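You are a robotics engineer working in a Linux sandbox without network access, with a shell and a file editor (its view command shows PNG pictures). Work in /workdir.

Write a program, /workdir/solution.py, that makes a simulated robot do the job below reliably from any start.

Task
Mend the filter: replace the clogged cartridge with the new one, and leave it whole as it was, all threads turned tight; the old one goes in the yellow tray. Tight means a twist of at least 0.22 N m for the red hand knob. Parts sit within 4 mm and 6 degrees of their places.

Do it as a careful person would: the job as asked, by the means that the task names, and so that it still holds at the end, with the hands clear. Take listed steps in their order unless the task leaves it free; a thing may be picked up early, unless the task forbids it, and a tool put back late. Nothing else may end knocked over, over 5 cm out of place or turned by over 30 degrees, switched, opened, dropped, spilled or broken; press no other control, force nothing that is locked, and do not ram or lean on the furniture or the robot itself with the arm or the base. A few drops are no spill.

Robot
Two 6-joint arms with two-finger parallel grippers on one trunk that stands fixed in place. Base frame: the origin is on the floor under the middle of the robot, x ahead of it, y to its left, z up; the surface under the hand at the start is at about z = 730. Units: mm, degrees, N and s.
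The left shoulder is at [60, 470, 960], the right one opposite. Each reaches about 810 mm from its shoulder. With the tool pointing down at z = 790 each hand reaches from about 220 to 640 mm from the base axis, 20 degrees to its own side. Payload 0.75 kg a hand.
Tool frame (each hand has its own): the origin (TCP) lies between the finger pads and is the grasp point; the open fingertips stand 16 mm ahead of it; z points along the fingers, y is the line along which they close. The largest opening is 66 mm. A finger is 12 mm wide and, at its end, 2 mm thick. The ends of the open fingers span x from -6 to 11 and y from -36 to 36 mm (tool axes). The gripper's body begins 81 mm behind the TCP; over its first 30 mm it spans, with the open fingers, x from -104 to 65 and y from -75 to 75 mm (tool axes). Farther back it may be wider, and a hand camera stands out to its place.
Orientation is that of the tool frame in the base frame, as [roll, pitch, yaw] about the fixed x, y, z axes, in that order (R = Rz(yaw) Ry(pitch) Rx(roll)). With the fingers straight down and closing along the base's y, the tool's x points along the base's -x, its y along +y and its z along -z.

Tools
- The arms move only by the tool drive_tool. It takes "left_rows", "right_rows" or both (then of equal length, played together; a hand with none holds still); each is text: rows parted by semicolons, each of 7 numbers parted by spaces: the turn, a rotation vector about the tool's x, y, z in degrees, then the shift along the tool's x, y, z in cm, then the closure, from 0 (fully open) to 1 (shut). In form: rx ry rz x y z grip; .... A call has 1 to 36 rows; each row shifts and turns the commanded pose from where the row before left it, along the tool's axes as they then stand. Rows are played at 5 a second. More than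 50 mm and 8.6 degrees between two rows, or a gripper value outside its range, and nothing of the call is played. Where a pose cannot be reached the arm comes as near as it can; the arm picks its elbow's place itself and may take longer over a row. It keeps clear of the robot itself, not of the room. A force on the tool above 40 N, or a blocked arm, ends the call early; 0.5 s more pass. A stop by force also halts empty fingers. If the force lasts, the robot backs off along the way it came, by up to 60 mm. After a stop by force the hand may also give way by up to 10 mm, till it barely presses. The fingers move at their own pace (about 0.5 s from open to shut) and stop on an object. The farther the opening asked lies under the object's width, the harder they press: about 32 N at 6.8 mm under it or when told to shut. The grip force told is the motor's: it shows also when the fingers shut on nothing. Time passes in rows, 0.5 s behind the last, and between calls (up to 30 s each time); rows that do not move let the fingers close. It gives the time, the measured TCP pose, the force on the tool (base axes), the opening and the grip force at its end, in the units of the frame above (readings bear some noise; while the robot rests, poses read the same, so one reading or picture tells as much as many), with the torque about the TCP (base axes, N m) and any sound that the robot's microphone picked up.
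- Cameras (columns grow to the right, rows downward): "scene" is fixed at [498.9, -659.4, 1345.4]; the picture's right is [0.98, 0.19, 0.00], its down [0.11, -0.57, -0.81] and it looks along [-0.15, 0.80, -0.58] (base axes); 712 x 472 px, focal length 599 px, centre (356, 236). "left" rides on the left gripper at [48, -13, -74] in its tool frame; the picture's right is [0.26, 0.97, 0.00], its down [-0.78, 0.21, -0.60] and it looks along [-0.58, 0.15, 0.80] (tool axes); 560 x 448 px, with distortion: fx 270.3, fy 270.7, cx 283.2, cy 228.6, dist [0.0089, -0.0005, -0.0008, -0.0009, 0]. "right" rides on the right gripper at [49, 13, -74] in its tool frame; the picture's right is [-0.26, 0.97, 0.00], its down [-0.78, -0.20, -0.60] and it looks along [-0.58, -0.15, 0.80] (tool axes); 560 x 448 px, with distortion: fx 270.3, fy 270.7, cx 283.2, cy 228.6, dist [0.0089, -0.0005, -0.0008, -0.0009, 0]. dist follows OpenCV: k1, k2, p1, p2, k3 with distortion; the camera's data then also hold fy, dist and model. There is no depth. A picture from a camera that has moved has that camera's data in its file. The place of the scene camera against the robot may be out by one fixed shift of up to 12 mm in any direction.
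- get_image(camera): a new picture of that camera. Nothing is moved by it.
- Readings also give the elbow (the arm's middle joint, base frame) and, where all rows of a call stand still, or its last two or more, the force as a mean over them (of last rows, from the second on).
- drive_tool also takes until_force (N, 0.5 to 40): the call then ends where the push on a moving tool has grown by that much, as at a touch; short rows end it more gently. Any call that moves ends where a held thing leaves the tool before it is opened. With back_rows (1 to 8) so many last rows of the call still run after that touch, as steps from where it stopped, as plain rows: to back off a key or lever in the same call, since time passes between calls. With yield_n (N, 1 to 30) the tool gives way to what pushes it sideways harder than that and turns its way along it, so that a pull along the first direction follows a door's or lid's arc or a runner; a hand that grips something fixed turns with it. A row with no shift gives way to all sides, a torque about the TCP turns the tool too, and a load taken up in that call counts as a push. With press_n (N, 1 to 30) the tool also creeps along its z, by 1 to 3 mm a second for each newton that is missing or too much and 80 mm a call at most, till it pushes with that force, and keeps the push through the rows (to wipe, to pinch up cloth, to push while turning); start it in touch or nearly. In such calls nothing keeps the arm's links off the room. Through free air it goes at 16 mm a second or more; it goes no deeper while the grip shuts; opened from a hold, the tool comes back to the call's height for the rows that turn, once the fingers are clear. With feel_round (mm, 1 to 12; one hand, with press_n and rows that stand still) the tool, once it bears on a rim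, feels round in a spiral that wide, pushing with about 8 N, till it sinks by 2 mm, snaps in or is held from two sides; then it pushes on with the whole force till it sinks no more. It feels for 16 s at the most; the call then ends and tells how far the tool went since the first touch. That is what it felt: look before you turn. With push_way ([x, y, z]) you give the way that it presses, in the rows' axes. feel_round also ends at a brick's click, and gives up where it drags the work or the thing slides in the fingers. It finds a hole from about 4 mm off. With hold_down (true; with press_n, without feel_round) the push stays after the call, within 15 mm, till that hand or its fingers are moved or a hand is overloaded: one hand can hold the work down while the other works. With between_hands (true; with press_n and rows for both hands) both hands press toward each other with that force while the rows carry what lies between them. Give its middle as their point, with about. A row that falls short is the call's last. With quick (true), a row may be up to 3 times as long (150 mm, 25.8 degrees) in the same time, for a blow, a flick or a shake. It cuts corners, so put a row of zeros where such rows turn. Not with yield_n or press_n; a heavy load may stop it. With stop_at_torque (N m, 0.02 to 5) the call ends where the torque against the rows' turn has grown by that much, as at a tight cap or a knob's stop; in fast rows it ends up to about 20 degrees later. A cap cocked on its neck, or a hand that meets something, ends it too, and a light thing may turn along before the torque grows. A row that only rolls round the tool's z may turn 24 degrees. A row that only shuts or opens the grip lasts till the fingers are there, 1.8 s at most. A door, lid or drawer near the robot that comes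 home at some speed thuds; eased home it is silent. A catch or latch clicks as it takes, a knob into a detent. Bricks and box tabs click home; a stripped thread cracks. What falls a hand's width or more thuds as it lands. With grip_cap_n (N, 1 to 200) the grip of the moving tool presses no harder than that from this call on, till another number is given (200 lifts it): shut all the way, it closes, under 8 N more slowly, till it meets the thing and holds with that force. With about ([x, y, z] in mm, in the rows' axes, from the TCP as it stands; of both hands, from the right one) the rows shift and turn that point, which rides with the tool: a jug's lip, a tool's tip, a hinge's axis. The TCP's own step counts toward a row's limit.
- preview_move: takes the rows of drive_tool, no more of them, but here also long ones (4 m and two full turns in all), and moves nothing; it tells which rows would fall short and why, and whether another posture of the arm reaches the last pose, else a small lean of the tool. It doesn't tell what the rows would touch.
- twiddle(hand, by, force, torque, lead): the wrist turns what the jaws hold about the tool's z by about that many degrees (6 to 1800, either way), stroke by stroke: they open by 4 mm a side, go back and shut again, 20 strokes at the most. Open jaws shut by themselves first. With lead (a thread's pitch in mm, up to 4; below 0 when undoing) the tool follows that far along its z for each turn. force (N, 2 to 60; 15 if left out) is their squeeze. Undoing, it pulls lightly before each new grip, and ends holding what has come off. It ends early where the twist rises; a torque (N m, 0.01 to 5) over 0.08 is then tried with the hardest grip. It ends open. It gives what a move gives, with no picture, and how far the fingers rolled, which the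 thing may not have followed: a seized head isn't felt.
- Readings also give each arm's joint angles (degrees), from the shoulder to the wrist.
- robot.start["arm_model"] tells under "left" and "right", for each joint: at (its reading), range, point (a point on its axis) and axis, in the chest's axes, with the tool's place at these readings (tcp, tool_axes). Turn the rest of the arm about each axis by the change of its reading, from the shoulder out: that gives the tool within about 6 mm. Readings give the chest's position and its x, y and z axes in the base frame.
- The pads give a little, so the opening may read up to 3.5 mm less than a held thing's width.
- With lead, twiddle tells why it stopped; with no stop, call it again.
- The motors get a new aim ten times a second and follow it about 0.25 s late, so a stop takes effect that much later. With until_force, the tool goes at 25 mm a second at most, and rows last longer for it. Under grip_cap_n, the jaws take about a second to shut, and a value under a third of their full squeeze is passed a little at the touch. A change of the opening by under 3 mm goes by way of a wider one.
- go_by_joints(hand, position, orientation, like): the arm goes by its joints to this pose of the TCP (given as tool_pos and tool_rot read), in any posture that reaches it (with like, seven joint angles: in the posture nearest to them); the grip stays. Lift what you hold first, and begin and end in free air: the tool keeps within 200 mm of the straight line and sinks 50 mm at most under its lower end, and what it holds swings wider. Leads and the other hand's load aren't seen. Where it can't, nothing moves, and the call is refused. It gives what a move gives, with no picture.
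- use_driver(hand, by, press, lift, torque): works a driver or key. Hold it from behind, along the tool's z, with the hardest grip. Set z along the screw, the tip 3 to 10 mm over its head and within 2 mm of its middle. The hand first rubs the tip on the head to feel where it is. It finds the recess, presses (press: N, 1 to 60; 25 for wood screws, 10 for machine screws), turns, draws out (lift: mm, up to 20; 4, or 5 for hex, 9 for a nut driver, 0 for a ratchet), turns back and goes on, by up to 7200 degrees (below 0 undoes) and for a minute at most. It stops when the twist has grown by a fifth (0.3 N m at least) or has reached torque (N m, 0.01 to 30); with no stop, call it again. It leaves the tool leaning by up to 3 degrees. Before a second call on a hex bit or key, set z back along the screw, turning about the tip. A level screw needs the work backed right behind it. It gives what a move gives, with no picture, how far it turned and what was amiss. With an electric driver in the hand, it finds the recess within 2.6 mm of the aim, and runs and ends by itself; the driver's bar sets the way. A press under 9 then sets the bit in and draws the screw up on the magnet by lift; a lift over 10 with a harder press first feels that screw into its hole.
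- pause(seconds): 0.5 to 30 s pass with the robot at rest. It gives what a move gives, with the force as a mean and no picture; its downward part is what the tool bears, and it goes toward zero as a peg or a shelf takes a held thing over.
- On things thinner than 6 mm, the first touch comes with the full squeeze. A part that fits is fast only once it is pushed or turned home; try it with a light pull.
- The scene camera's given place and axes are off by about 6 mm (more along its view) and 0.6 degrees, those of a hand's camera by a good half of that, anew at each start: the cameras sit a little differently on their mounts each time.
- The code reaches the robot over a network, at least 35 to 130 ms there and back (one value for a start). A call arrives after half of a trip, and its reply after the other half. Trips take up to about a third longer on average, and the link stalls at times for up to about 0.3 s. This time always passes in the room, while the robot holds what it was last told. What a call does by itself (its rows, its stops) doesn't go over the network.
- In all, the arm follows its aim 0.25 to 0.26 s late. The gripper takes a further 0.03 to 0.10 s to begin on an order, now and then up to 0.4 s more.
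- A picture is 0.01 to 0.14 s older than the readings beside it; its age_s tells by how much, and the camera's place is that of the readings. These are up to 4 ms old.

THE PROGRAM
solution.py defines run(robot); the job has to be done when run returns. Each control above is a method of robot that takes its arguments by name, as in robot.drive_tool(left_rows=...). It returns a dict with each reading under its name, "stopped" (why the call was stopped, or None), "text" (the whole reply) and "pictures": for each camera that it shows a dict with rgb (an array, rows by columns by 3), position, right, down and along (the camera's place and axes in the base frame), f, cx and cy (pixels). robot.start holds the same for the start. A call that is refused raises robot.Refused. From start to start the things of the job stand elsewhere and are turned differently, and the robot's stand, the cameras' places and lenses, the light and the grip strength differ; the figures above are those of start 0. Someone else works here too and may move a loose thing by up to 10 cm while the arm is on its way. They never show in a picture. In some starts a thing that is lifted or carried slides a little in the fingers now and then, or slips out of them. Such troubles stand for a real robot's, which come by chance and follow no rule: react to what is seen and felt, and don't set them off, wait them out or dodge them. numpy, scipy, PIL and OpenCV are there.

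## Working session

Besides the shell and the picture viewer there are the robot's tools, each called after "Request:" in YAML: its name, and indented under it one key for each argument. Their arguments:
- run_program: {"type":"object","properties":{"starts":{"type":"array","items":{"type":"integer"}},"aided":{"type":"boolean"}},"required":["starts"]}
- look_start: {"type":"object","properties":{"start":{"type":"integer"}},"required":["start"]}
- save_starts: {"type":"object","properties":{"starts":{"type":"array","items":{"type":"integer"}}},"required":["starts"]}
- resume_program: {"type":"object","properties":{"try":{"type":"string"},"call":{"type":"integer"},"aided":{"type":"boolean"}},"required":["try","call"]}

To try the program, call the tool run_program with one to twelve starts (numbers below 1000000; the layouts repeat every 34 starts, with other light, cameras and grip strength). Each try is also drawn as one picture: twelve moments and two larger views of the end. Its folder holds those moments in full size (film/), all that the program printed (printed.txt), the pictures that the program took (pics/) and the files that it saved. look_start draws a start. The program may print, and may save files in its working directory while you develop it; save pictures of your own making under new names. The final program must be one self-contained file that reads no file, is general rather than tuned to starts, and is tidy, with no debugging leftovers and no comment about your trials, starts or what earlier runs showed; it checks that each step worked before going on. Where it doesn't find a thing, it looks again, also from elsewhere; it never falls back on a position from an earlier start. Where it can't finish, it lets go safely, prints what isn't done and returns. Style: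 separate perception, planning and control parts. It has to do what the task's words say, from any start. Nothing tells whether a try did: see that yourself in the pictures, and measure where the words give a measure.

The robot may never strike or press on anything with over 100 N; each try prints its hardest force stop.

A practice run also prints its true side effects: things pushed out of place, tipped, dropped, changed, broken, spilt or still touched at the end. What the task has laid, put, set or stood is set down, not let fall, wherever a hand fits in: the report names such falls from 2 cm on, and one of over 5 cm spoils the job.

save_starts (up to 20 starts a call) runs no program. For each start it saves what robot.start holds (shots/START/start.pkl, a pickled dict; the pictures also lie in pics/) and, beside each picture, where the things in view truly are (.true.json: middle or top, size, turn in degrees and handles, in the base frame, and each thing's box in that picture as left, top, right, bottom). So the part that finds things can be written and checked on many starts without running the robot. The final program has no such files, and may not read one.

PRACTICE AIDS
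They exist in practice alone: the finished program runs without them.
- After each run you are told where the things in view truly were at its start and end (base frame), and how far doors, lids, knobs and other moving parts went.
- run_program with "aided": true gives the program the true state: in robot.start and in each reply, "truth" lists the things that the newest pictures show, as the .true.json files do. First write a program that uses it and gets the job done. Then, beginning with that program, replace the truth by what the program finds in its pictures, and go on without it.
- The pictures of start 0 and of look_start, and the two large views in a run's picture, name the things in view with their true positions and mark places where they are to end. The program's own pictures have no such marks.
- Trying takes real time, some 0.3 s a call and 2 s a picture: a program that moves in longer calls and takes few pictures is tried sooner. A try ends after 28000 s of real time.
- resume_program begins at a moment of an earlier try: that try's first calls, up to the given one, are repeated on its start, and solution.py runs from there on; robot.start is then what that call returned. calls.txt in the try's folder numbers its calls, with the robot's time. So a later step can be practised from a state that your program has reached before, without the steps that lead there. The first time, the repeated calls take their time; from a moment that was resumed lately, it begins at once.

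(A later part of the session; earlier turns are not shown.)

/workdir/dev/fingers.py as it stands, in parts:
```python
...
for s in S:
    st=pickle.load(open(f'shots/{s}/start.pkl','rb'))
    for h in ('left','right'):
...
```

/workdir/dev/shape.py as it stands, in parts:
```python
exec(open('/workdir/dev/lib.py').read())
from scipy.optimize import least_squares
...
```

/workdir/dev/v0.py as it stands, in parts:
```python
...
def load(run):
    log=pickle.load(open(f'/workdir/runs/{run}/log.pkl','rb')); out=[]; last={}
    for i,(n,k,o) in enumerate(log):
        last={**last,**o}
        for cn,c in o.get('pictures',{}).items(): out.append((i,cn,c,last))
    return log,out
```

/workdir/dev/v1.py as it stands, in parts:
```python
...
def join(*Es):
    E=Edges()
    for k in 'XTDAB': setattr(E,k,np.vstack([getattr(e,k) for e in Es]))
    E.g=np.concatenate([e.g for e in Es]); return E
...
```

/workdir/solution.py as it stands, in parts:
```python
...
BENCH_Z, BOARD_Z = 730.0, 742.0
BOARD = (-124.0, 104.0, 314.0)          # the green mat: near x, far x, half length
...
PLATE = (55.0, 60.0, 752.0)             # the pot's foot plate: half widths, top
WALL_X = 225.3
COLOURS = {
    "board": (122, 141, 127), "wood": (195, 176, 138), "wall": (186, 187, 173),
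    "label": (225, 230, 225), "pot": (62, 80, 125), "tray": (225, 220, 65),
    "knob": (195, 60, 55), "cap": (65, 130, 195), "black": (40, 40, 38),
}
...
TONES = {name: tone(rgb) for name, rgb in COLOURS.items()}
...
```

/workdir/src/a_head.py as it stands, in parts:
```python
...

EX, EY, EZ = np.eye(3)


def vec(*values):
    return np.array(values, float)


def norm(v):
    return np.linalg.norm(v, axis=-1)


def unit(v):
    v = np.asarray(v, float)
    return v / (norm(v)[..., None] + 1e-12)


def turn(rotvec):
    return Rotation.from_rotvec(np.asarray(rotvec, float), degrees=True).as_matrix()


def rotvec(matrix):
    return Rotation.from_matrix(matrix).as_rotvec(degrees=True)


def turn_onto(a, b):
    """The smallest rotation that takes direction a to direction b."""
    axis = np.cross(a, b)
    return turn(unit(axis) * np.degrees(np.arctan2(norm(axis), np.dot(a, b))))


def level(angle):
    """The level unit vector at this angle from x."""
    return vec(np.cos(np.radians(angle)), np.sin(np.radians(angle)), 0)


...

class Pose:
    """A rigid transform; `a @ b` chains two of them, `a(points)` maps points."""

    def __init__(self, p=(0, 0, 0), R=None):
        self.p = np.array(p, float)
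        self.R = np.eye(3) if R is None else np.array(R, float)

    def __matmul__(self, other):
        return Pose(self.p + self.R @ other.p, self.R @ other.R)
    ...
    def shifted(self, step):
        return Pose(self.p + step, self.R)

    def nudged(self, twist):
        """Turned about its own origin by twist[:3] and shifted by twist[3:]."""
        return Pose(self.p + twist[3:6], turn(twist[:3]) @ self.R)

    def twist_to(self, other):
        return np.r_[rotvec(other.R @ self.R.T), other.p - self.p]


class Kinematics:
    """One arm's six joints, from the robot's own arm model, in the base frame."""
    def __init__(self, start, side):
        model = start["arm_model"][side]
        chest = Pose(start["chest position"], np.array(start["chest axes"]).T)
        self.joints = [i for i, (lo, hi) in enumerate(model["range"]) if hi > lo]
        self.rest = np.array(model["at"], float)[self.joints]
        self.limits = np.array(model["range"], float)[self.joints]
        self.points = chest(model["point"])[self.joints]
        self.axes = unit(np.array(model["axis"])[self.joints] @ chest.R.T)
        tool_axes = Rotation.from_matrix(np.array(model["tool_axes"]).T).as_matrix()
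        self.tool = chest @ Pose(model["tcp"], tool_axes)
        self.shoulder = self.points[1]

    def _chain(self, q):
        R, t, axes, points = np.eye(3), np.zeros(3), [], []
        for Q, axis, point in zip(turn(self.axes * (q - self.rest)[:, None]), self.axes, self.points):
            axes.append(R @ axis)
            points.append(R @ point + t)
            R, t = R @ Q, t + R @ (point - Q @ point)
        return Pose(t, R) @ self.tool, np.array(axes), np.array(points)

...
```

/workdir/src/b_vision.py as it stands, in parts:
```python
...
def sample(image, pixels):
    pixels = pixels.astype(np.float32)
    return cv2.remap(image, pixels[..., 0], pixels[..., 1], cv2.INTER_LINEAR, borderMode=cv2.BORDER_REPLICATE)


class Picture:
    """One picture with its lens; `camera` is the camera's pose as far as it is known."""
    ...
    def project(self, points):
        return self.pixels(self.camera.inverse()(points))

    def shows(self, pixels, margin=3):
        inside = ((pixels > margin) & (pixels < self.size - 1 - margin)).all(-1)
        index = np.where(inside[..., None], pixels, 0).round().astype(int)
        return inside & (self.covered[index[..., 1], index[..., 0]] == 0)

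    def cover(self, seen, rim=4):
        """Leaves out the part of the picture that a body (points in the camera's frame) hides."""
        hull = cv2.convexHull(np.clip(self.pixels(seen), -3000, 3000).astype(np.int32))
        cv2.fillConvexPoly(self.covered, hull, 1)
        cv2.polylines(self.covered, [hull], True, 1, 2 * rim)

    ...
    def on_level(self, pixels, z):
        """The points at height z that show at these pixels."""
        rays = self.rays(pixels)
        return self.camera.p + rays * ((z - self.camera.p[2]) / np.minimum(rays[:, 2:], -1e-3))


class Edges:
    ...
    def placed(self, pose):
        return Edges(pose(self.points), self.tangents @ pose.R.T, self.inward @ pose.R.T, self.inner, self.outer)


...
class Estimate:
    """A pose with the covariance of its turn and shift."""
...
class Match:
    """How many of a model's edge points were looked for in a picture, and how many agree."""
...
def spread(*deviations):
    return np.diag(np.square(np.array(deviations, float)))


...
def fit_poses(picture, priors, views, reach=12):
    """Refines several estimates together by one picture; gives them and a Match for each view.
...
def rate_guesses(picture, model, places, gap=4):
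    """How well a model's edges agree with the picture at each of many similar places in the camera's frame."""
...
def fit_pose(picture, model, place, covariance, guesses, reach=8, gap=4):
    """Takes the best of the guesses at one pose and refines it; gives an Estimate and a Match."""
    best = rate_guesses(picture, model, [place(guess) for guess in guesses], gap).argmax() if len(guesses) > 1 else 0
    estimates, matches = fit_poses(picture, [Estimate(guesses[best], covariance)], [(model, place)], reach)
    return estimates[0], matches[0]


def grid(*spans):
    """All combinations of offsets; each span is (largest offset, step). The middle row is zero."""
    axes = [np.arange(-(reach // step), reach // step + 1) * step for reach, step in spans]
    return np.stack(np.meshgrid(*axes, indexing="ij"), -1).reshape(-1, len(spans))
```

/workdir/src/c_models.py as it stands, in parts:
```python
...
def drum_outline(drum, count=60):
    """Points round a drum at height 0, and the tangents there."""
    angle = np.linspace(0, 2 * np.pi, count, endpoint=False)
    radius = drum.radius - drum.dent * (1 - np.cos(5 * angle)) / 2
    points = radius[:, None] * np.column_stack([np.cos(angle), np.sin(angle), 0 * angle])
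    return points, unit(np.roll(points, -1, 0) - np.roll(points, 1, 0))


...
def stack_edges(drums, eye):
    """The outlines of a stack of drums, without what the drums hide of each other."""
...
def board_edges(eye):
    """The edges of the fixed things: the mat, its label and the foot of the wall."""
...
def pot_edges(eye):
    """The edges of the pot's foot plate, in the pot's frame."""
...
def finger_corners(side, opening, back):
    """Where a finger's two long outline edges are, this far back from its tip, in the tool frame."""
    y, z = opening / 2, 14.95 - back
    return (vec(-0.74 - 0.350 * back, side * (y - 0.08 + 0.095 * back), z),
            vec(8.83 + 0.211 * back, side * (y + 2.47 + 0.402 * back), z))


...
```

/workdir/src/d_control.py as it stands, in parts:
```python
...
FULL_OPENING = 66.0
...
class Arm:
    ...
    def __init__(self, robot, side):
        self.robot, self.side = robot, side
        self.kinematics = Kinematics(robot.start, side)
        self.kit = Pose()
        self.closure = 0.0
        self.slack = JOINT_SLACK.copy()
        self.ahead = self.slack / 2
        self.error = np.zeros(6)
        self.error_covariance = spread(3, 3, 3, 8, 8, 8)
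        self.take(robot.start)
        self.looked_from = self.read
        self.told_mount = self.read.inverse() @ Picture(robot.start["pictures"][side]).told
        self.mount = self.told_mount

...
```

```bash
cd /workdir; python3 - <<'E'
s=open('src/a_head.py').read()
old=s[s.index("    def _chain(self, q):"):]
new='''    def chain(self, q):
        """The tool's pose, and each joint's axis and a point on it."""
        R, t, axes, points = np.eye(3), np.zeros(3), [], []
        for Q, axis, point in zip(turn(self.axes * (q - self.rest)[:, None]), self.axes, self.points):
            axes.append(R @ axis)
            points.append(R @ point + t)
            R, t = R @ Q, t + R @ (point - Q @ point)
        return Pose(t, R) @ self.tool, np.array(axes), np.array(points)

    def forward(self, q):
        return self.chain(q)[0]

    def velocities(self, q, point=(0, 0, 0)):
        """The tool's turn and the shift of a point in its frame for one degree of each joint."""
        pose, axes, points = self.chain(q)
        return pose, np.vstack([axes.T, np.radians(np.cross(axes, pose(point) - points)).T])

    def inverse(self, goal, q):
        """The joint angles near q that come closest to the goal, and by how much they miss it."""
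        weight, q = vec(4, 4, 4, 1, 1, 1), q.copy()
        pose, J = self.velocities(q)
        q[ROLL] += rotvec(goal.R @ (turn_onto(pose.axis, goal.axis) @ pose.R).T) @ J[:3, ROLL]
        for _ in range(40):
            pose, J = self.velocities(q)
            error, J = pose.twist_to(goal) * weight, J * weight[:, None]
            step = np.linalg.solve(J.T @ J + np.eye(6) * (0.01 + 0.01 * norm(error)), J.T @ error)
            q, before = q + step * min(1, 15 / (abs(step).max() + 1e-9)), q
            q[:ROLL] = np.clip(q[:ROLL], *self.limits[:ROLL].T)
            if abs(q - before).max() < 2e-3:
                break
        q[ROLL] = wrapped(q[ROLL])
        return q, float(norm(error))


'''
s=s.replace(old,new)
s=s.replace('''EX, EY, EZ = np.eye(3)
''','''EX, EY, EZ = np.eye(3)
SWIVEL, SHOULDER, ELBOW, FOREARM, WRIST, ROLL = range(6)
''')
s=s.replace('''class Pose:''','''def wrapped(angle, period=360):
    return (angle + period / 2) % period - period / 2


def angle_between(a, b):
    return float(np.degrees(np.arctan2(norm(np.cross(a, b)), np.dot(a, b))))


class Pose:''')
s=s.replace('''    def twist_to(self, other):''','''    def spun(self, angle):
        """Turned about its own z."""
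        return Pose(self.p, self.R @ turn(angle * EZ))

    def twist_to(self, other):''')
s=s.replace("self.shoulder = self.points[1]","self.shoulder = self.points[SHOULDER]")
open('src/a_head.py','w').write(s)
E
git status >/dev/null 2>&1; rm src/d_control.py
cat > src/d_scene.py <<'E'
# ======================================================================================
# Perception: where the things are
# ======================================================================================

STUD_TOP = 142.0                        # above the pot's foot
TRAY = (85.0, 60.0, 30.0)               # half widths, height
TRAY_Y, TRAY_FLOOR = 245.0, 746.0


class Trouble(Exception):
    """A step did not work."""


class Part:
    """A round part. Its frame has the origin in the middle of its foot and z along its axis.

    seat: the foot's height above the pot's foot when it is fitted. bore: the height at which
    it meets the stud's tip. grip: the height of the grasp point. rests: the ways in which it
    can lie, each as its tilt and the height of its origin.
    """

    def __init__(self, name, drums, size, seat, bore, grip, rests):
        self.name, self.drums, self.seat, self.bore, self.grip, self.rests = name, drums, seat, bore, grip, rests
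        self.radius, self.height = size
        self.head = drums[-1]
        self.pose = None
        self.fitted = False

    def edges(self, eye):
        return stack_edges(self.drums, eye)

    def hull(self):
        return np.vstack([drum_outline(drum, 20)[0] + z * EZ for drum in self.drums for z in (drum.low, drum.high)])

    @property
    def tilt(self):
        return angle_between(self.pose.axis, EZ)

    @property
    def middle(self):
        return self.pose(self.height / 2 * EZ)


def make_cartridge(name):
    drums = [Drum(26.8, 0.4, 4, "cap"), Drum(25, 4, 81, None), Drum(26.8, 81, 84.6, "cap")]
    return Part(name, drums, (27, 85), seat=20, bore=0, grip=71, rests=[(0, 0), (90, 26.5)])


def make_hood():
    return Part("hood", [Drum(19.7, 57.5, 76.7, "neck")], (49, 77), seat=54, bore=57, grip=76, rests=[(0, 0), (90, 48)])


def make_knob():
    drums = [Drum(8, 0.3, 9, "brass"), Drum(19.8, 10.1, 21.3, "knob", 3.07)]
    return Part("knob", drums, (20, 24), seat=131, bore=0, grip=20, rests=[(0, 0), (45, 5.7), (90, 16.5), (180, 24)])


def likeness(tones, colour, tolerance=0.2):
    return np.exp(-0.5 * (norm(tones - TONES[colour]) / tolerance) ** 2)


def on_board(points, margin=0.0):
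    x, y = points[..., 0], points[..., 1]
    return (x > BOARD[0] + margin) & (x < BOARD[1] - margin) & (abs(y) < BOARD[2] - margin)


def in_tray(points, tray, margin=0.0):
    return (abs(tray.inverse()(points)[..., :2]) < np.array(TRAY[:2]) - margin).all(-1)


def locate_kit(pictures):
    """The kit's origin in the base frame, roughly: where the colours of mat, bench and tray fit best."""
    names = ("board", "wood", "tray", "wall")
    points = np.column_stack([grid((200, 25), (400, 25)), np.full(17 * 33, BOARD_Z)])
    points = points[(norm(points[:, :2]) > 100) & (points[:, 0] > -180)]
    expected = np.where(in_tray(points, Pose(TRAY_Y * EY)), 2, np.where(on_board(points), 0, 1))
    points = np.vstack([points, [(WALL_X, y, BENCH_Z + 40) for y in range(-400, 401, 25)]])
    expected = np.r_[expected, np.full(33, 3)]
    origins = np.column_stack([grid((200, 10), (350, 10)) + (450, 0), np.zeros(41 * 71)])
    total = np.zeros(len(origins))
    for picture in pictures:
        alike = np.array([likeness(picture.tones, name) for name in names])
        kinds = np.where(alike.max(0) > 0.3, alike.argmax(0), -1)
        at = picture.project(origins[:, None] + points)
        shown = picture.shows(at)
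        index = np.where(shown[..., None], at, 0).astype(int)
        kind = kinds[index[..., 1], index[..., 0]]
        total += (np.where(kind == expected, np.where(expected == 1, 0.5, 1), -1) * (kind >= 0) * shown).sum(1)
    return origins[total.argmax()]


class Scene:
    """What is known of the things on the bench, in the kit frame."""

    def __init__(self):
        self.pot = Pose(BOARD_Z * EZ)
        self.tray = Pose(vec(0, TRAY_Y, BOARD_Z))
        self.old, self.new = make_cartridge("old cartridge"), make_cartridge("new cartridge")
        self.hood, self.knob = make_hood(), make_knob()
        self.parts = [self.old, self.new, self.hood, self.knob]
        for part in (self.old, self.hood, self.knob):
            part.pose, part.fitted = self.on_stud(part.seat), True

    def on_stud(self, height):
        return Pose(self.pot.p + height * EZ)

    def move_pot(self, pose):
        for part in self.parts:
            if part.fitted:
                part.pose = part.pose.shifted(pose.p - self.pot.p)
        self.pot = pose

    def floor(self, points):
        """The height of what a thing stands on there."""
        return np.where(in_tray(points, self.tray), TRAY_FLOOR, np.where(on_board(points), BOARD_Z, BENCH_Z))

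    def track(self, picture, part, guesses=None):
        """Looks for a resting part close to where it is thought to be; gives its pose and the Match."""
        pose = guesses or part.pose
        upright = angle_between(pose.axis, EZ) < 15
        spins = range(-36, 36, 12) if part.head.dent else [0]
        if upright:
            pose = Pose(pose.p, turn_onto(pose.axis, EZ) @ pose.R)
        covariance = spread(0.2, 0.2, 10, 6, 6, 3 if part.fitted else 1) if upright else spread(6, 6, 10, 6, 6, 4)
        guesses = [pose.spun(spin).shifted((*step, 0)) for spin in spins for step in grid((6, 2), (6, 2))]
        estimate, match = fit_pose(picture, part.edges, picture.camera.inverse().__matmul__, covariance, guesses, 8, 3)
        return estimate.pose, match

    def blob_poses(self, picture, part):
        """Poses in which the part could rest so that its head shows as one of the picture's coloured patches."""
        mask = (likeness(picture.tones, part.head.colour, 0.24) > 0.5) & (picture.covered == 0)
        mask = cv2.morphologyEx(mask.astype(np.uint8), cv2.MORPH_OPEN, np.ones((3, 3), np.uint8))
        _, _, stats, centres = cv2.connectedComponentsWithStats(mask)
        largest = [k for k in np.argsort(-stats[:, 4])[:7] if k and stats[k, 4] > 50]
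        head = (part.head.low + part.head.high) / 2 * EZ
        to_camera = picture.camera.inverse()
        for centre, (tilt, height) in ((centres[k], rest) for k in largest for rest in part.rests):
            groups = []
            for heading in range(0, 360, 15) if tilt % 180 else [0]:
                R = turn(heading * EZ) @ turn(tilt * EY)
                rise = height + (R @ head)[2]
                floor = self.floor(picture.on_level([centre], BOARD_Z + rise)[0])
                spot = picture.on_level([centre], floor + rise)[0]
                if -270 < spot[0] < WALL_X and abs(spot[1]) < 480 and norm(spot[:2] - self.pot.p[:2]) > 50:
                    groups.append([Pose(spot - R @ head + (*step, 0), R) for step in grid((12, 4), (12, 4))])
            rates = [rate_guesses(picture, part.edges, [to_camera @ pose for pose in group], 3) for group in groups]
            for k in np.argsort([-rate.max() for rate in rates])[:2]:
                yield groups[k][rates[k].argmax()]

    def find(self, picture, part):
        """Looks for a part where it was, then anywhere in the picture; notes its pose and tells whether it was found."""
        def credible(match):
            return match.count >= 22 and match.share > 0.6

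        if part.pose is not None:
            pose, match = self.track(picture, part)
            if credible(match):
                part.pose = pose
                return True
        others = [other.middle for other in self.parts if other is not part and other.pose is not None]
        found = [self.track(picture, part, guess) for guess in self.blob_poses(picture, part)]
        found = [(match.count * match.share, pose) for pose, match in found if credible(match) and match.count >= 30
                 and all(norm(pose(part.height / 2 * EZ) - other) > 35 for other in others)]
        if found:
            part.pose, part.fitted = max(found, key=lambda entry: entry[0])[1], False
        return bool(found)


class HandCamera:
    """A hand's camera: measures how it sits on the hand, where the hand is and how a part sits in the fingers."""

    def __init__(self, mount):
        self.told_mount = self.mount = mount
        self.finger_count = 0
        self.gain = np.ones(3)

    def prepare(self, data, opening):
        """The picture with its colours evened out and the fingers left out."""
        picture = Picture(data, self.gain)
        if opening > FULL_OPENING - 0.5 and self.finger_count < 100:
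            guesses = [self.told_mount.shifted(step) for step in grid((8, 2), (6, 2), (8, 2))]
            estimate, match = fit_pose(picture, finger_edges, Pose.inverse, spread(.25, .25, .25, 5, 5, 5), guesses, 18, 5)
            if match.count > max(self.finger_count, 60):
                self.mount, self.finger_count = estimate.pose, match.count
        for side in (-1, 1):
            corners = [*finger_corners(side, opening, 0), *finger_corners(side, opening, 62), finger_corners(side, opening, 78)[0]]
            picture.cover(self.mount.inverse()(corners))
        return picture

    def measure_hold(self, picture, part, hold):
        """The held part's pose in the tool frame, or None; leaves the part out of the picture."""
        pivot = Pose(part.grip * EZ)
        to_camera, grasp = self.mount.inverse(), hold @ pivot
        covariance = spread(1, 3, 10, 3, 1.5, 3)

        def place(pose):
            return to_camera @ pose @ pivot.inverse()

        spins = range(-36, 36, 12) if part.head.dent else [0]
        for guesses in ([grasp], [grasp.spun(spin).nudged(vec(0, tilt, 0, x, 0, z))
                                  for spin in spins for tilt, x, z in grid((20, 5), (8, 2), (12, 3))]):
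            estimate, match = fit_pose(picture, part.edges, place, covariance, guesses, 12, 5)
            if match.count >= 20 and match.share > 0.6:
                picture.cover(place(estimate.pose)(part.hull()))
                return estimate.pose @ pivot.inverse()
        picture.cover(place(grasp)(part.hull()))
        return None

    def locate(self, picture, tool, pot):
        """Refines the estimates of the tool and the pot; gives them and the Matches of board and pot."""
        def to_camera(pose, *_):
            return (pose @ self.mount).inverse()

        def all_edges(eye):
            return board_edges(eye) + pot_edges(pot.pose.inverse()(eye)).placed(pot.pose)

        doubt = np.sqrt(np.diag(tool.covariance)[:3].max() + np.diag(tool.covariance)[3:].max() / 25)
        if doubt > 0.8:
            axes, span = (tool.pose @ self.mount).R, min(3 * doubt, 12)
            guesses = [tool.pose.nudged(np.r_[axes @ step, 0, 0, 0]) for step in grid((span, 1), (span, 1), (min(span, 6), 2))]
            tool = Estimate(guesses[rate_guesses(picture, all_edges, [to_camera(g) for g in guesses]).argmax()], tool.covariance)
        views = [(board_edges, to_camera), (pot_edges, lambda hand, pose: to_camera(hand) @ pose)]
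        return fit_poses(picture, [tool, pot], views, 18 if doubt > 3 else 12 if doubt > 0.8 else 8)

    def balance(self, picture):
        """Sets the colour gain by the green mat."""
        at = picture.project(np.column_stack([grid((90, 15), (300, 20)), np.full(13 * 31, BOARD_Z)]))
        at = at[picture.shows(at)][None]
        if at.size:
            colours = sample(picture.rgb, at)[0][likeness(sample(picture.tones, at)[0], "board") > 0.4]
            if len(colours) > 40:
                self.gain = self.gain * (np.array(COLOURS["board"]) / np.median(colours, axis=0)) ** 0.7


E
cat > src/e_plan.py <<'E'
# ======================================================================================
# Planning: grasps, free places and routes
# ======================================================================================

WRIST_LENGTH = 200.0                    # from the wrist's centre to the grasp point
EASY_REACH, FULL_REACH = 555.0, 598.0   # from the shoulder to the wrist's centre
ROLL_RANGE = 168.0
HOVER = 50.0                            # the height above a grasp from which it is aimed
CARRY_LEAN = -12.0                      # the fingers' lean on hood and cartridge, which adds reach
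UPSIDE_DOWN = np.diag([-1.0, 1.0, -1.0])


def hand_points(opening):
    """Points on the outside of the hand, in the tool frame."""
    points = []
    for side in (-1, 1):
        for back in range(0, 91, 15):
            far, near = finger_corners(side, opening, back)
            points += [far, near, (far[0], near[1], far[2]), (near[0], far[1], far[2])]
    points += [(x, y, z) for x in np.linspace(-104, 65, 7) for y in np.linspace(-75, 75, 7) for z in (-81, -115)]
    points += [(x, y, -62) for x in (35, 65) for y in (-30, 0, 30)]
    points += [50 * level(angle) - back * EZ for angle in range(0, 360, 45) for back in (150, 200, 245)]
    return np.array(points, float)


def outline_points(part):
    ring = part.radius * np.array([level(angle) for angle in range(0, 360, 30)] + [np.zeros(3)])
    return np.vstack([ring + z * EZ for z in np.linspace(0, part.height, 3)])


def clearance(scene, points, without=None):
    """The least distance from the points to the wall, the bench and the things on it."""
    drums = [(scene.pot, 82, 45), (scene.pot, 50, 65), (scene.pot, 5, STUD_TOP)]
    drums += [(part.pose, part.radius, part.height) for part in scene.parts if part is not without and part.pose is not None]
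    gaps = [WALL_X - points[..., 0], points[..., 2] - scene.floor(points) + 15]
    for pose, radius, height in drums:
        local = pose.inverse()(points)
        gaps.append(np.maximum(norm(local[..., :2]) - radius, abs(local[..., 2] - height / 2) - height / 2))
    local = scene.tray.inverse()(points)
    gaps.append(np.maximum(abs((abs(local[..., :2]) - TRAY[:2]).max(-1) + 2) - 2, local[..., 2] - TRAY[2]))
    return float(np.min(gaps))


def hold_for(part, lean):
    """How an upright part sits in a tool that leans by this much toward where its camera faces."""
    return Pose(part.grip * EZ, turn(-lean * EY) @ UPSIDE_DOWN).inverse()


def wrist_distance(arm, pose):
    """How far the wrist's centre is from the shoulder, truly or as read, whichever is more."""
    return max(norm(p.p - WRIST_LENGTH * p.axis - arm.kinematics.shoulder) for p in (arm.kit @ pose, arm.as_read(pose)))


def best_pose(scene, arm, poses, part, rise=HOVER):
    """Of the tool poses, the one that the arm takes most easily, also raised by `rise`; with its cost, or None."""
    rated = []
    for pose in poses:
        reach = max(wrist_distance(arm, pose), wrist_distance(arm, pose.shifted(rise * EZ)))
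        if reach < FULL_REACH:
            room = clearance(scene, pose(hand_points(FULL_OPENING)[8:]), part)
            if room > 6:
                rated.append((0.02 * reach + max(0, reach - EASY_REACH) + 3 * max(0, 25 - room), pose))
    best = None
    for cost, pose in sorted(rated, key=lambda entry: entry[0]):
        if best and cost > best[1]:
            break
        q, miss = arm.solve(pose)
        inside = (q - arm.kinematics.limits[:, 0] > 7) & (arm.kinematics.limits[:, 1] - q > 7)
        cost += 0.004 * abs(q[ROLL] - arm.joints[ROLL]) + max(0, 25 - q[WRIST])
        if miss < 1 and inside.all() and (best is None or cost < best[1]):
            best = pose, cost
    return best


def poses_around(place, hold, step=10):
    """The tool poses that put a round part, held like this, at the place."""
    return [place.spun(spin) @ hold.inverse() for spin in range(0, 360, step)]


def free_spot(scene, arms, part, lean):
    """The best free place on the board for a part that all these arms have to reach."""
    spots = np.column_stack([grid((110, 10), (300, 10)) - (10, 0), np.full(23 * 61, BOARD_Z)])
    spots = spots[on_board(spots, min(part.radius, 40) + 4)]
    room = [(abs(scene.pot.inverse()(spots)[:, :2]) - (PLATE[0], 70)).max(1),
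            (abs(scene.tray.inverse()(spots)[:, :2]) - TRAY[:2]).max(1)]
    for other in scene.parts:
        if other is not part and other.pose is not None and not other.fitted:
            room.append(norm(spots[:, :2] - other.middle[:2]) - (other.radius if other.tilt < 15 else other.height / 1.7) - 10)
    room = np.min(room, axis=0) - part.radius
    distance = np.array([norm((arm.kit(spots) - arm.kinematics.shoulder)[:, :2]) for arm in arms])
    cost = 2 * np.maximum(0, 35 - room) + np.maximum(0, distance.max(0) - 530) + 0.05 * norm(spots - scene.pot.p)
    cost += np.maximum(0, 330 - distance.min(0))
    order = [k for k in np.argsort(cost) if room[k] > 6 and distance[:, k].max() < 640]
    best = None
    for k in order[:60]:
        if best and cost[k] > best[1] - 11:
            break
        plans = [best_pose(scene, arm, poses_around(Pose(spots[k]), hold_for(part, lean), 20), part) for arm in arms]
        if all(plans):
            total = cost[k] + max(plan[1] for plan in plans)
            if best is None or total < best[1]:
                best = Pose(spots[k]), total
    if best is None:
        raise Trouble(f"there is no free place for the {part.name}")
    return best[0]


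def within_reach(arm, pose):
    """The pose, drawn in toward the shoulder as far as needed."""
    inward = unit((arm.kinematics.shoulder - arm.kit(pose.p)) * (1, 1, 0))
    for _ in range(3):
        pose = pose.shifted(inward * max(0, wrist_distance(arm, pose) - FULL_REACH + 4))
    return pose


def route(scene, arm, goal):
    """Joint angles that lead to the goal, over everything in the way and no higher than needed."""
    points = hand_points(arm.width)
    if arm.part:
        points = np.vstack([points, arm.hold(outline_points(arm.part))])
    start, end = arm.pose, arm.solve(goal)[0]
    needed = min(20, *(clearance(scene, pose(points), arm.part) - 3 for pose in (start, goal)))
    best = None
    for height in [0, *np.arange(max(start.p[2], goal.p[2]), 1130, 20)]:
        corners = [arm.joints]
        for pose, seed in ((start, arm.joints), (goal, end)):
            if height > pose.p[2]:
                corners.append(arm.solve(within_reach(arm, pose.shifted((height - pose.p[2]) * EZ)), seed)[0])
                corners[-1][ROLL] = np.clip(seed[ROLL] + wrapped(corners[-1][ROLL] - seed[ROLL]), -ROLL_RANGE, ROLL_RANGE)
        path = joint_path(arm, corners + [end])
        room = clearance(scene, np.array([arm.as_true(arm.kinematics.forward(q))(points) for q in path]), arm.part)
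        if room >= needed:
            return path
        if best is None or room > best[0]:
            best = room, path
    if best[0] < min(needed, 5) - 3:
        raise Trouble("there is no free way for the arm")
    return best[1]


def eased(count):
    """The shares of a way that is gone in about `count` rows, slowly at both ends."""
    pace = np.ones(count) if count < 2 else np.r_[0.4, np.ones(count - 1), 0.45, 0.2]
    return np.cumsum(pace) / pace.sum()


def joint_path(arm, corners, speed=36):
    path = []
    for a, b in zip(corners, corners[1:]):
        J = arm.kinematics.velocities((a + b) / 2)[1]
        count = int(max(norm(J[3:] @ (b - a)) / speed, norm(J[:3] @ (b - a)) / 7.5)) + 1
        path += [a + share * (b - a) for share in eased(count)]
    return path


def straight_path(arm, goal, speed):
    """Joint angles along the straight line to a pose, `speed` mm a row."""
    start, path, q = arm.pose, [], arm.joints
    twist = start.twist_to(goal)
    for share in eased(int(max(norm(twist[3:]) / speed, norm(twist[:3]) / 6)) + 1):
        q = arm.solve(start.nudged(twist * share), q)[0]
        path.append(q)
    return path


E
cat > src/f_control.py <<'E'
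# ======================================================================================
# Control: one arm
# ======================================================================================

JOINT_SAG = vec(0, -0.9, 0.2, 0, -0.2, 0)             # how far a joint at rest trails its aim
JOINT_SLACK = vec(0.1, 1.05, 0.36, 0.1, 0.17, 0.15)   # how much farther when it has to move
GRIP_FORCE = 32


class Slipped(Trouble):
    """The held part has left the fingers."""


class Arm:
    """Moves one hand to poses in the kit frame.

    The motors' readings are off by a slowly changing turn and shift, which each picture of
    the hand's camera measures anew. Sag and friction are learnt and made up joint by joint.
    """

    def __init__(self, robot, side, scene):
        self.robot, self.side, self.scene = robot, side, scene
        self.kinematics = Kinematics(robot.start, side)
        self.kit = Pose()
        self.error, self.error_covariance = np.zeros(6), spread(3, 3, 3, 15, 15, 5)
        self.sag, self.slack = JOINT_SAG.copy(), JOINT_SLACK.copy()
        self.closure = 0.0
        self.part = self.hold = None
        self._take(robot.start)
        self.aim = self.looked_from = self.joints
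        self.camera = HandCamera(self.read.inverse() @ Picture(robot.start["pictures"][side]).told)

    def _take(self, reply):
        def reading(name):
            return np.array(reply[f"{self.side}_{name}"], float)

        self.read = Pose(reading("tool_pos"), Rotation.from_euler("xyz", reading("tool_rot"), degrees=True).as_matrix())
        self.joints, _ = self.kinematics.inverse(self.read, reading("joint angles")[self.kinematics.joints])
        self.width, self.force, self.torque = float(reading("width")), reading("force"), reading("torque")

    def as_true(self, read):
        return (self.kit.inverse() @ read).nudged(self.error)

    def as_read(self, pose):
        return self.kit @ pose.nudged(-self.error)

    @property
    def pose(self):
        """The tool's true pose in the kit frame."""
        return self.as_true(self.read)

    @property
    def held_pose(self):
        return self.pose @ self.hold

    def solve(self, pose, seed=None):
        return self.kinematics.inverse(self.as_read(pose), self.joints if seed is None else seed)

    def _play(self, steps, **options):
        """Plays rows, each a turn and a shift in mm along the tool's axes; tells whether they all ran."""
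        for first in range(0, len(steps), 36):
            rows = "; ".join(" ".join(f"{value:.4f}" for value in (*step[:3], *(step[3:] / 10), self.closure))
                             for step in steps[first:first + 36])
            reply = self.robot.drive_tool(**{f"{self.side}_rows": rows}, **options)
            self._take(reply)
            if reply["stopped"]:
                self.aim = self.joints
            if self.part and self.width < 2 * self.part.head.radius - 12:
                part, self.part = self.part, None
                part.pose = self.pose @ self.hold
                raise Slipped(f"the {part.name} slipped out of the fingers")
            if reply["stopped"]:
                return False
        return True

    def _steps(self, aims):
        """The rows that lead through the joint aims."""
        steps = []
        for aim in aims:
            a, b = self.kinematics.forward(self.aim), self.kinematics.forward(aim)
            twist = a.twist_to(b)
            count = int(max(norm(twist[3:]) / 48, norm(twist[:3]) / 8.4)) + 1
            poses = [a.nudged(twist * k / count) for k in range(count + 1)]
            steps += [np.r_[rotvec(c.R.T @ d.R), c.R.T @ (d.p - c.p)] for c, d in zip(poses, poses[1:])]
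            self.aim = aim
        return steps

    def follow(self, path, free=True, **options):
        """Drives through a list of joint angles. A free move ends with the joints eased off."""
        start, reached, way, aims = self.joints, self.joints, np.zeros(6), []
        for q in path:
            moves = abs(q - reached) > 0.04
            way, reached = np.where(moves, np.sign(q - reached), way), np.where(moves, q, reached)
            aims.append(np.where(way != 0, reached + self.sag + way * self.slack, self.aim))
        aims += [aims[-1]] * 2 + [aims[-1] - way * self.slack] * free
        done = self._play(self._steps(aims), **options)
        if done and free:
            miss, far = (self.joints - reached) * abs(way), abs(reached - start) > 3
            self.sag = self.sag - np.where(far, 0.7, 0.45) * miss
            change = -np.where(far, 0.1, 0.2) * way * np.clip(miss, -0.6, 0.6)
            self.slack = np.clip(self.slack + change, 0.3 * JOINT_SLACK, 2.5 * JOINT_SLACK)
        return done

    def ease_off(self):
        """Ends any push or pull."""
        self._play(self._steps([self.joints + self.sag]))

    def travel(self, goal):
        if not self.follow(route(self.scene, self, goal)):
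            raise Trouble("the arm was stopped on its way")

    def move(self, goal, speed=20, **options):
        return self.follow(straight_path(self, goal, speed), **options)

    def settle(self, goal, point=(0, 0, 0), across=0.8, height=2.5):
        """Closes in on a nearby pose; the last millimetres of a point of the tool are left to the wrist."""
        for _ in range(6):
            off, q = goal(point) - self.pose(point), self.joints.copy()
            if norm(off[:2]) > 3 or abs(off[2]) > height or norm(self.pose.twist_to(goal)[:3]) > 1.2:
                q = self.solve(goal)[0]
            elif norm(off[:2]) > across:
                q[FOREARM:ROLL] += np.linalg.solve(self.kinematics.velocities(q, point)[1][3:5, FOREARM:ROLL], off[:2])
            else:
                break
            self.follow([q])

    def lifted(self, height, q=None):
        """The joint angles with the hand lifted by the shoulder alone, which keeps its aim best."""
        q = (self.joints if q is None else q).copy()
        q[SHOULDER] += height / self.kinematics.velocities(q)[1][5, SHOULDER]
        return q

    def above(self, goal, height):
        return self.as_true(self.kinematics.forward(self.lifted(height, self.solve(goal)[0])))

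    def lift(self, height, **options):
        count = int(abs(height) / 4) + 1
        return self.follow([self.lifted(height * (k + 1) / count) for k in range(count)], **options)

    def roll_to(self, angle, speed=23, **options):
        """Turns the last joint alone, `speed` degrees a row."""
        way = angle - self.aim[ROLL]
        count = int(abs(way) / speed) + 1
        sense = self.kinematics.axes[ROLL] @ self.kinematics.tool.axis
        self.aim = np.r_[self.aim[:ROLL], angle]
        return self._play([vec(0, 0, np.sign(sense) * way / count, 0, 0, 0)] * count + [np.zeros(6)], **options)

    def open(self, width=FULL_OPENING):
        if self.part:
            self.part.pose = self.held_pose
        self.part, self.closure = None, 1 - width / FULL_OPENING
        self._play([np.zeros(6)] * 2)

    def grip(self, part):
        """Shuts the fingers on a part that lies between them; tells whether they met it."""
        self.closure = 1.0
        self._play([np.zeros(6)] * 3, grip_cap_n=GRIP_FORCE)
        if abs(self.width + 1 + part.head.dent - 2 * part.head.radius) > 5:
            return False
        self.part, self.hold = part, self.pose.inverse() @ part.pose
        grasp = self.hold(part.grip * EZ)
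        upright = turn_onto(self.hold.axis, unit(self.hold.axis * (1, 0, 1))) @ self.hold.R
        self.hold = Pose(grasp * (1, 0, 1), upright) @ Pose(-part.grip * EZ)
        return True

    def look(self, data=None):
        """Takes a picture, and corrects by it the poses of the hand, the pot and the held part."""
        picture = self.camera.prepare(data or self.robot.get_image(camera=self.side)["pictures"][self.side], self.width)
        if self.part:
            self.hold = self.camera.measure_hold(picture, self.part, self.hold) or self.hold
        drift = norm((self.joints - self.looked_from)[:ROLL]) / 20 + abs(self.joints - self.looked_from)[ROLL] / 400
        covariance = self.error_covariance + spread(*[0.06 + 0.4 * drift] * 3, *[0.2 + 1.2 * drift] * 3)
        pot = Estimate(self.scene.pot, spread(0.01, 0.01, 1.5, 0.8, 0.8, 0.01))
        (tool, pot), (board, plate) = self.camera.locate(picture, Estimate(self.pose, covariance), pot)
        picture.located = board.count >= 30 and board.share > 0.35
        picture.plate = plate
        if picture.located:
            self.error = (self.kit.inverse() @ self.read).twist_to(tool.pose)
            self.error_covariance, self.looked_from = tool.covariance, self.joints
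            if plate.count >= 12:
                self.scene.move_pot(pot.pose)
        picture.camera = self.pose @ self.camera.mount
        if picture.located:
            self.camera.balance(picture)
        return picture


E
cat > dev/t_start.py <<'E'
exec(open('/workdir/dev/lib.py').read())
import os,json,time
class R: pass
for s in sorted(int(s) for s in os.listdir('shots')):
    r=R(); r.start=st=pickle.load(open(f'shots/{s}/start.pkl','rb')); T={}
    for c in ('scene','left','right'):
        for t in json.load(open(f'shots/{s}/pics/000_{c}.true.json'))['things']:
            if 'centre' in t: T[t['name']]=t
    P=vec(*T['filter kit board']['centre'][:2],0)+(10,0,0); t0=time.time()
    sc=Scene(); A=[Arm(r,h,sc) for h in ('left','right')]
    pics=[a.camera.prepare(st['pictures'][a.side],a.width) for a in A]+[Picture(st['pictures']['scene'])]
    o=locate_kit(pics); out=[]; t1=time.time(); f=''
    for a in A:
        a.kit=Pose(o); p=a.look(st['pictures'][a.side]); e=a.error.copy(); e[3:]-=P-o; e[3:]+=2*(P-o)
        out.append(f"{a.side[0]} {int(p.located)} {p.plate.count}/{p.plate.tried} {e} g{a.camera.gain}")
        if a.side=='right' and sc.find(p,sc.new): f=(sc.new.middle+P-T['new cartridge']['centre'],round(sc.new.tilt),T['new cartridge']['tilt'])
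    print(s,(o-P)[:2],*out,sc.pot.p[:2],f,round(t1-t0,1),round(time.time()-t1,1))
E
python3 dev/t_start.py
```

```text
0 [0. 0.] l 1 46/46 [ 3.47 -2.19  0.29  3.54  3.07 -2.37] g[1.07 1.   0.97] r 1 62/66 [-1.75 -0.31  2.47 -0.34 -2.31 -1.42] g[1.01 0.98 0.97] [-0.4   0.01] (array([-0.38, -0.09,  0.27]), 0, 0) 0.7 0.9
1 [10.  0.] l 1 25/25 [-0.61  1.09  0.65 -3.11 -1.08 -3.  ] g[0.99 0.96 0.97] r 1 46/51 [ 0.69  2.15 -0.58 -3.79 -2.08 -2.47] g[0.9  0.88 0.85] [-0.54 -0.08] (array([-0.25, -0.58,  2.29]), 89, 90) 0.5 0.9
2 [-10.  10.] l 1 60/66 [ 0.82 -3.52 -1.09 -1.23 -5.07 -0.77] g[1.04 1.05 1.07] r 1 55/60 [-0.46 -2.89  0.65 -1.05  4.22  0.04] g[1.14 1.15 1.21] [-0.38  0.17]  0.5 1.0
3 [-10.   0.] l 1 61/66 [-1.87  0.5   1.72 -4.95 -2.88 -1.05] g[1.14 1.14 1.13] r 1 53/59 [-0.1  -2.18 -0.54 -1.17  4.24 -1.78] g[1.02 0.99 0.99] [-0.11  0.19] (array([-0.1 , -0.15,  0.71]), 0, 0) 0.7 0.9
4 [-10. -10.] l 1 44/45 [ 1.39  0.3   0.11  0.14  1.91 -3.62] g[1.   1.01 1.  ] r 1 62/66 [ 1.02 -1.29  1.31 -3.38  4.14 -0.99] g[0.94 0.94 0.93] [-0.42  0.11] (array([-0.68,  0.14,  2.83]), 89, 90) 0.5 1.1
5 [-10.   0.] l 1 55/61 [ 1.34  0.01 -0.69 -1.23  0.72 -2.73] g[1.11 1.1  1.12] r 1 58/64 [-1.39 -1.19  2.68 -0.15 -0.03 -1.59] g[1.01 1.06 1.08] [-0.23  0.25]  0.5 1.0
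6 [-10.   0.] l 1 51/58 [ 0.53 -0.85 -0.81 -0.1  -0.59 -2.28] g[0.89 0.85 0.82] r 1 61/66 [ 0.44  1.74  0.87 -4.52  0.75 -1.45] g[0.88 0.87 0.85] [-0.84 -0.06] (array([-0.9 , -0.18,  0.25]), 0, 0) 0.5 1.0
7 [-10.   0.] l 1 58/62 [ 0.93 -1.43 -0.93 -1.21 -1.32 -1.13] g[1.13 1.15 1.14] r 1 45/51 [-0.63  1.84  1.11 -0.48 -3.77 -1.95] g[0.98 0.97 0.97] [-0.22  0.22] (array([-1.19, -0.1 ,  2.39]), 90, 90) 0.6 1.0
8 [-10.  10.] l 1 52/63 [-0.31 -1.48 -1.95 -1.65 -2.65 -2.23] g[1.16 1.09 1.06] r 1 50/53 [-4.31 -3.96  1.94  7.2  -1.1  -2.34] g[1.08 1.07 1.04] [-0.14  0.02] (array([-0.08,  0.58,  1.73]), 89, 90) 0.5 1.1
9 [-20.   0.] l 1 60/66 [ -5.34   0.74   2.11 -11.08  -8.8    1.7 ] g[1.06 1.05 1.06] r 1 59/66 [-1.93 -3.03  4.96  3.85  2.73 -3.67] g[1.01 1.01 1.01] [-0.22 -0.06] (array([-0.38, -0.25, -0.05]), 0, 0) 0.5 1.0
10 [-10. -10.] l 1 32/36 [ 1.55  0.63 -1.08 -0.07  2.88 -1.08] g[1.29 1.28 1.23] r 1 52/56 [-2.41 -2.58  0.26 -0.09 -0.39 -4.41] g[0.99 0.97 0.93] [-0.52 -0.07] (array([-0.98,  0.4 ,  2.38]), 89, 90) 0.5 1.0
11 [0. 0.] l 1 46/51 [ 0.74 -2.28 -2.58 -1.35 -5.04 -2.61] g[0.86 0.86 0.86] r 1 22/22 [-0.68  0.84  1.65 -0.11 -1.42 -1.34] g[0.99 0.98 0.96] [-0.46 -0.1 ]  0.5 1.0
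12 [  0. -20.] l 1 44/49 [ 5.13 -1.5  -4.49  7.46  7.16 -2.41] g[0.94 0.93 0.91] r 1 53/58 [-0.56  2.72 -0.96 -0.31 -6.32 -0.81] g[0.92 0.93 0.94] [-0.31  0.  ] (array([-0.39, -0.32,  0.04]), 0, 0) 0.5 1.2
13 [10. 10.] l 1 51/57 [ 3.45  0.12  2.3   3.61  4.38 -1.74] g[1.21 1.18 1.14] r 1 56/60 [-2.34 -0.98  1.48  3.3  -4.59 -2.04] g[1.26 1.17 1.12] [-0.22 -0.01] (array([-0.33,  0.01,  0.6 ]), 0, 0) 0.6 1.0
14 [ 0. 10.] l 1 47/52 [-3.09  2.38  1.28 -5.15 -2.85 -0.96] g[1.02 1.04 1.02] r 1 61/67 [-0.61 -1.31  2.97 -0.7   1.03 -2.41] g[0.99 0.98 0.95] [-0.26 -0.09] (array([-0.58, -0.21,  0.38]), 0, 0) 0.7 1.1
15 [-10. -10.] l 1 58/65 [ 2.36 -4.49  0.99  2.27 -2.87 -3.7 ] g[0.98 0.98 0.97] r 1 62/66 [ 1.61  1.3  -1.5  -5.02  1.81 -0.81] g[0.99 0.99 0.98] [-0.39 -0.05]  0.6 1.1
16 [  0. -10.] l 1 48/50 [ 1.17  1.    1.35 -0.67  1.26 -1.35] g[1.04 1.06 1.06] r 1 26/26 [-1.33  0.61  3.2   1.71 -3.31 -0.14] g[1.01 0.99 0.97] [-0.17  0.07] (array([-0.3 ,  0.23,  0.54]), 0, 0) 0.6 1.2
17 [-10.   0.] l 1 61/65 [ 2.25  1.73 -6.77  2.05  6.61 -1.09] g[1.09 1.07 1.06] r 1 51/56 [ 0.59  3.45 -0.92 -2.13 -6.65 -0.02] g[0.99 1.01 1.02] [-0.44 -0.06] (array([-0.94, -1.54,  0.76]), 0, 0) 0.6 1.3
18 [0. 0.] l 1 57/62 [ 0.07  2.27  0.41 -1.33  5.58 -0.91] g[0.99 1.02 1.04] r 1 54/58 [-3.02 -3.25 -0.69  1.01  0.61 -3.73] g[1.11 1.11 1.12] [-0.69 -0.05] (array([-1.02, -0.61,  0.06]), 0, 0) 0.6 1.1
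19 [10. 30.] l 1 58/66 [-2.91 -0.    1.16 -7.9  -5.28 -0.37] g[1.02 1.01 0.99] r 1 45/48 [-2.21 -0.21  0.44  2.01 -3.81 -0.76] g[0.73 0.75 0.76] [-0.37  0.53]  0.7 1.0
20 [-20. -20.] l 1 60/66 [ 0.99 -1.23  0.78 -1.14  1.1  -4.51] g[1.11 1.12 1.13] r 1 62/66 [ 2.26 -1.76  0.95 -7.45  8.37 -1.89] g[1.04 1.05 1.04] [-0.44 -0.1 ] (array([-0.42, -0.32,  0.18]), 0, 0) 0.6 1.1
21 [0. 0.] l 1 36/43 [-0.93  1.33 -2.29 -4.34  0.18 -2.43] g[0.98 0.99 1.  ] r 1 61/66 [-0.35  0.62  4.75  0.39 -2.8  -0.51] g[0.96 0.96 0.95] [-0.21 -0.  ] (array([-0.57, -0.06,  0.68]), 0, 0) 0.6 1.1
22 [  0. -20.] l 1 51/59 [ 2.36 -3.35 -1.68  0.2  -1.51 -2.74] g[1.01 1.02 1.02] r 1 60/65 [ 2.41  1.36  4.55 -4.5   2.31 -0.22] g[0.99 1.04 1.05] [-0.29  0.09] (array([-0.19, -0.17,  0.43]), 0, 0) 0.6 1.0
23 [-10.  10.] l 1 55/60 [ -3.63  -2.45  -0.55  -5.71 -10.19  -0.15] g[1.06 1.09 1.06] r 1 37/37 [-0.31 -1.08  3.5   0.15  1.23 -0.64] g[1.05 1.04 1.02] [-0.16 -0.03] (array([-0.24,  0.09,  0.57]), 0, 0) 0.6 1.0
24 [-20.  10.] l 1 44/54 [-3.21  1.   -2.   -5.38 -4.    0.69] g[1.21 1.22 1.24] r 1 52/57 [-2.75 -3.57  1.19  3.11 -0.16 -2.07] g[1.2  1.09 1.05] [-0.21  0.11] (array([-0.5 , -1.  ,  0.02]), 0, 0) 0.6 1.0
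25 [  0. -10.] l 1 44/44 [-1.56  1.48  1.91 -2.4  -0.06 -1.37] g[0.98 0.96 0.94] r 1 33/38 [ 0.92 -2.12 -0.35 -3.    3.27 -0.92] g[0.87 0.86 0.84] [-0.45  0.06] (array([-1.16, -0.54,  0.56]), 0, 0) 0.5 1.2
26 [  0. -10.] l 1 45/52 [ 1.39 -1.31  1.19 -1.37 -1.98 -3.11] g[0.98 0.98 1.  ] r 1 52/57 [ 0.3   0.93  0.94 -2.24  0.76 -1.45] g[0.9  0.91 0.94] [-0.27  0.06] (array([-0.58, -0.27,  0.28]), 0, 0) 0.6 1.0
27 [  0. -10.] l 1 60/66 [ 1.51 -0.96  2.38 -0.24 -1.13 -3.  ] g[1.18 1.23 1.27] r 1 55/60 [ 0.3  -0.89  2.77 -1.72  3.1  -2.24] g[1.11 1.12 1.16] [-0.26  0.1 ]  0.6 1.0
28 [ 10. -20.] l 1 48/54 [ 1.24  0.87  0.05 -1.84  3.63 -2.64] g[1.08 1.07 1.04] r 1 62/67 [ 2.38  0.75  0.08 -6.43  4.23  0.57] g[1.01 1.   0.98] [-0.58  0.06] (array([-0.47,  0.03,  0.32]), 0, 0) 0.6 1.2
29 [-20. -10.] l 1 56/66 [ 0.05 -2.51  1.37 -3.72 -6.43 -2.54] g[0.96 0.94 0.97] r 1 47/52 [-2.84 -0.71 -1.36  3.62 -2.8  -2.89] g[0.91 0.91 0.93] [-0.28  0.33] (array([-0.2 ,  0.03,  0.59]), 0, 0) 0.5 1.0
30 [ 0. 10.] l 1 42/50 [-0.54 -0.35  1.54 -2.29 -2.14 -2.14] g[1.07 1.11 1.15] r 1 59/65 [ 4.54  4.79  1.01 -4.29 -1.27  2.97] g[1.   1.02 1.06] [-0.21  0.07] (array([-0.17, -0.19,  0.32]), 0, 0) 0.5 1.0
31 [-10.  10.] l 1 48/53 [ 3.33 -0.79 -4.74  3.07  2.42 -1.69] g[1.01 1.03 1.06] r 1 57/66 [-1.17  0.24 -2.02  2.24 -4.76 -0.42] g[0.87 0.87 0.89] [-0.1  -0.05] (array([-0.42, -0.17,  0.7 ]), 0, 0) 0.7 1.1
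32 [0. 0.] l 1 49/55 [-0.1   1.15  5.83 -3.35 -2.59 -1.23] g[0.93 0.97 1.02] r 1 37/37 [ 0.02  0.69  2.36  0.5  -1.34 -0.5 ] g[0.98 0.99 1.02] [-0.28 -0.04] (array([-0.39, -0.04,  0.59]), 0, 0) 0.5 1.0
33 [-20. -10.] l 1 61/66 [ 2.25 -2.2   0.41  0.81 -1.36 -0.59] g[0.95 1.   1.02] r 1 43/43 [ 0.98 -0.38  2.41 -2.56  3.89 -1.44] g[0.94 0.96 0.98] [-0.36 -0.08] (array([-0.37,  0.08,  0.38]), 0, 0) 0.6 1.1
34 [ 0. 10.] l 1 47/47 [ 3.73 -1.79  0.13  4.14  3.46 -2.62] g[1.04 1.08 1.09] r 1 56/60 [-1.38 -0.14  2.53  0.72 -3.2  -1.76] g[1.16 1.14 1.11] [-0.29 -0.15] (array([-0.24, -0.23,  0.49]), 0, 0) 0.5 1.1
35 [10. 10.] l 1 41/41 [-0.61  1.27  0.97 -1.41  0.19 -1.57] g[0.96 0.96 0.99] r 1 51/56 [ 0.55  2.43 -1.19 -2.33 -2.39 -1.44] g[0.84 0.85 0.86] [-0.48 -0.16] (array([ 1.62, -0.47,  0.18]), 91, 90) 0.6 1.0
38 [ 20. -10.] l 1 45/49 [ 1.23  0.5   0.19  0.49  2.38 -2.48] g[1.17 1.19 1.22] r 1 56/61 [ 1.15 -1.42  1.51 -2.82  2.72 -0.57] g[1.01 1.04 1.06] [-0.47 -0.26] (array([-0.89,  0.3 ,  2.83]), 89, 90) 0.6 1.1
41 [-20.   0.] l 1 53/66 [ 0.72 -1.55 -0.62 -2.25 -2.29 -2.24] g[0.97 0.95 0.94] r 1 44/49 [-0.16  1.85  1.07 -0.96 -3.38 -1.27] g[1.02 0.98 0.97] [-0.17  0.14] (array([-1.44, -0.5 ,  2.97]), 89, 90) 0.5 1.1
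42 [-10.   0.] l 1 57/65 [-0.3  -1.67 -1.81 -2.38 -3.62 -2.57] g[1.01 1.03 1.09] r 1 55/60 [-4.37 -3.99  1.61  6.47 -0.42 -2.37] g[1.08 1.07 1.12] [-0.24  0.05] (array([0.03, 0.58, 1.89]), 89, 90) 0.5 1.1
44 [0. 0.] l 1 31/35 [ 1.93  1.01 -0.91 -0.58  0.68  0.14] g[1.09 1.09 1.11] r 1 44/50 [-2.63 -2.56  0.64  0.05  0.44 -4.14] g[0.94 0.94 0.95] [-0.65 -0.  ] (array([-1.57,  0.85,  3.32]), 89, 90) 0.5 1.1
52 [10. 20.] l 1 44/48 [-0.09  2.1   0.54 -2.32  4.02  0.18] g[1.09 1.07 1.02] r 1 53/57 [-2.71 -3.54 -0.49 -0.13 -0.16 -3.99] g[1.11 1.08 1.05] [-0.89 -0.12] (array([-1.66, -0.94,  0.37]), 0, 0) 0.6 1.2
61 [  0. -10.] l 1 55/65 [ 1.59 -0.92  2.51 -1.14 -1.7  -3.41] g[1.04 1.07 1.08] r 1 46/50 [ 0.3  -0.87  2.87 -2.23  3.14 -2.08] g[1.   1.04 1.06] [-0.34  0.02]  0.8 1.0
69 [10.  0.] l 1 43/43 [-0.62  1.17  1.   -1.95  0.04 -1.99] g[0.9  0.95 0.95] r 1 62/66 [ 1.23  2.14 -0.9  -3.3  -1.66 -1.66] g[0.89 0.89 0.87] [-0.44  0.06] (array([-1.37, -0.7 ,  3.48]), 89, 90) 0.5 1.2
72 [-10. -10.] l 1 46/51 [ 1.26  1.02  0.27  1.07  2.84 -2.14] g[1.11 1.13 1.13] r 1 56/61 [ 0.89 -1.68  1.44 -2.07  3.34 -1.03] g[1.05 1.02 1.  ] [-0.42  0.02] (array([-1.63,  0.22,  3.37]), 89, 90) 0.6 1.1
103 [10.  0.] l 1 9/9 [-0.4   1.13  0.89 -2.88 -0.65 -3.3 ] g[0.94 0.94 0.95] r 1 51/57 [ 0.57  2.1  -1.12 -3.09 -2.17 -1.21] g[0.96 0.98 1.01] [-0.71 -0.12] (array([ 2.08, -0.23,  0.13]), 91, 90) 0.5 1.1
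1000 [10. 20.] l 1 62/67 [-2.6   2.79  0.22 -7.04 -1.41 -2.82] g[1.06 1.07 1.03] r 1 61/66 [-0.74 -1.39  2.9  -0.89  0.93 -2.04] g[1.04 1.   0.95] [-0.37  0.02] (array([-0.37, -0.37,  0.29]), 0, 0) 0.6 1.2
```

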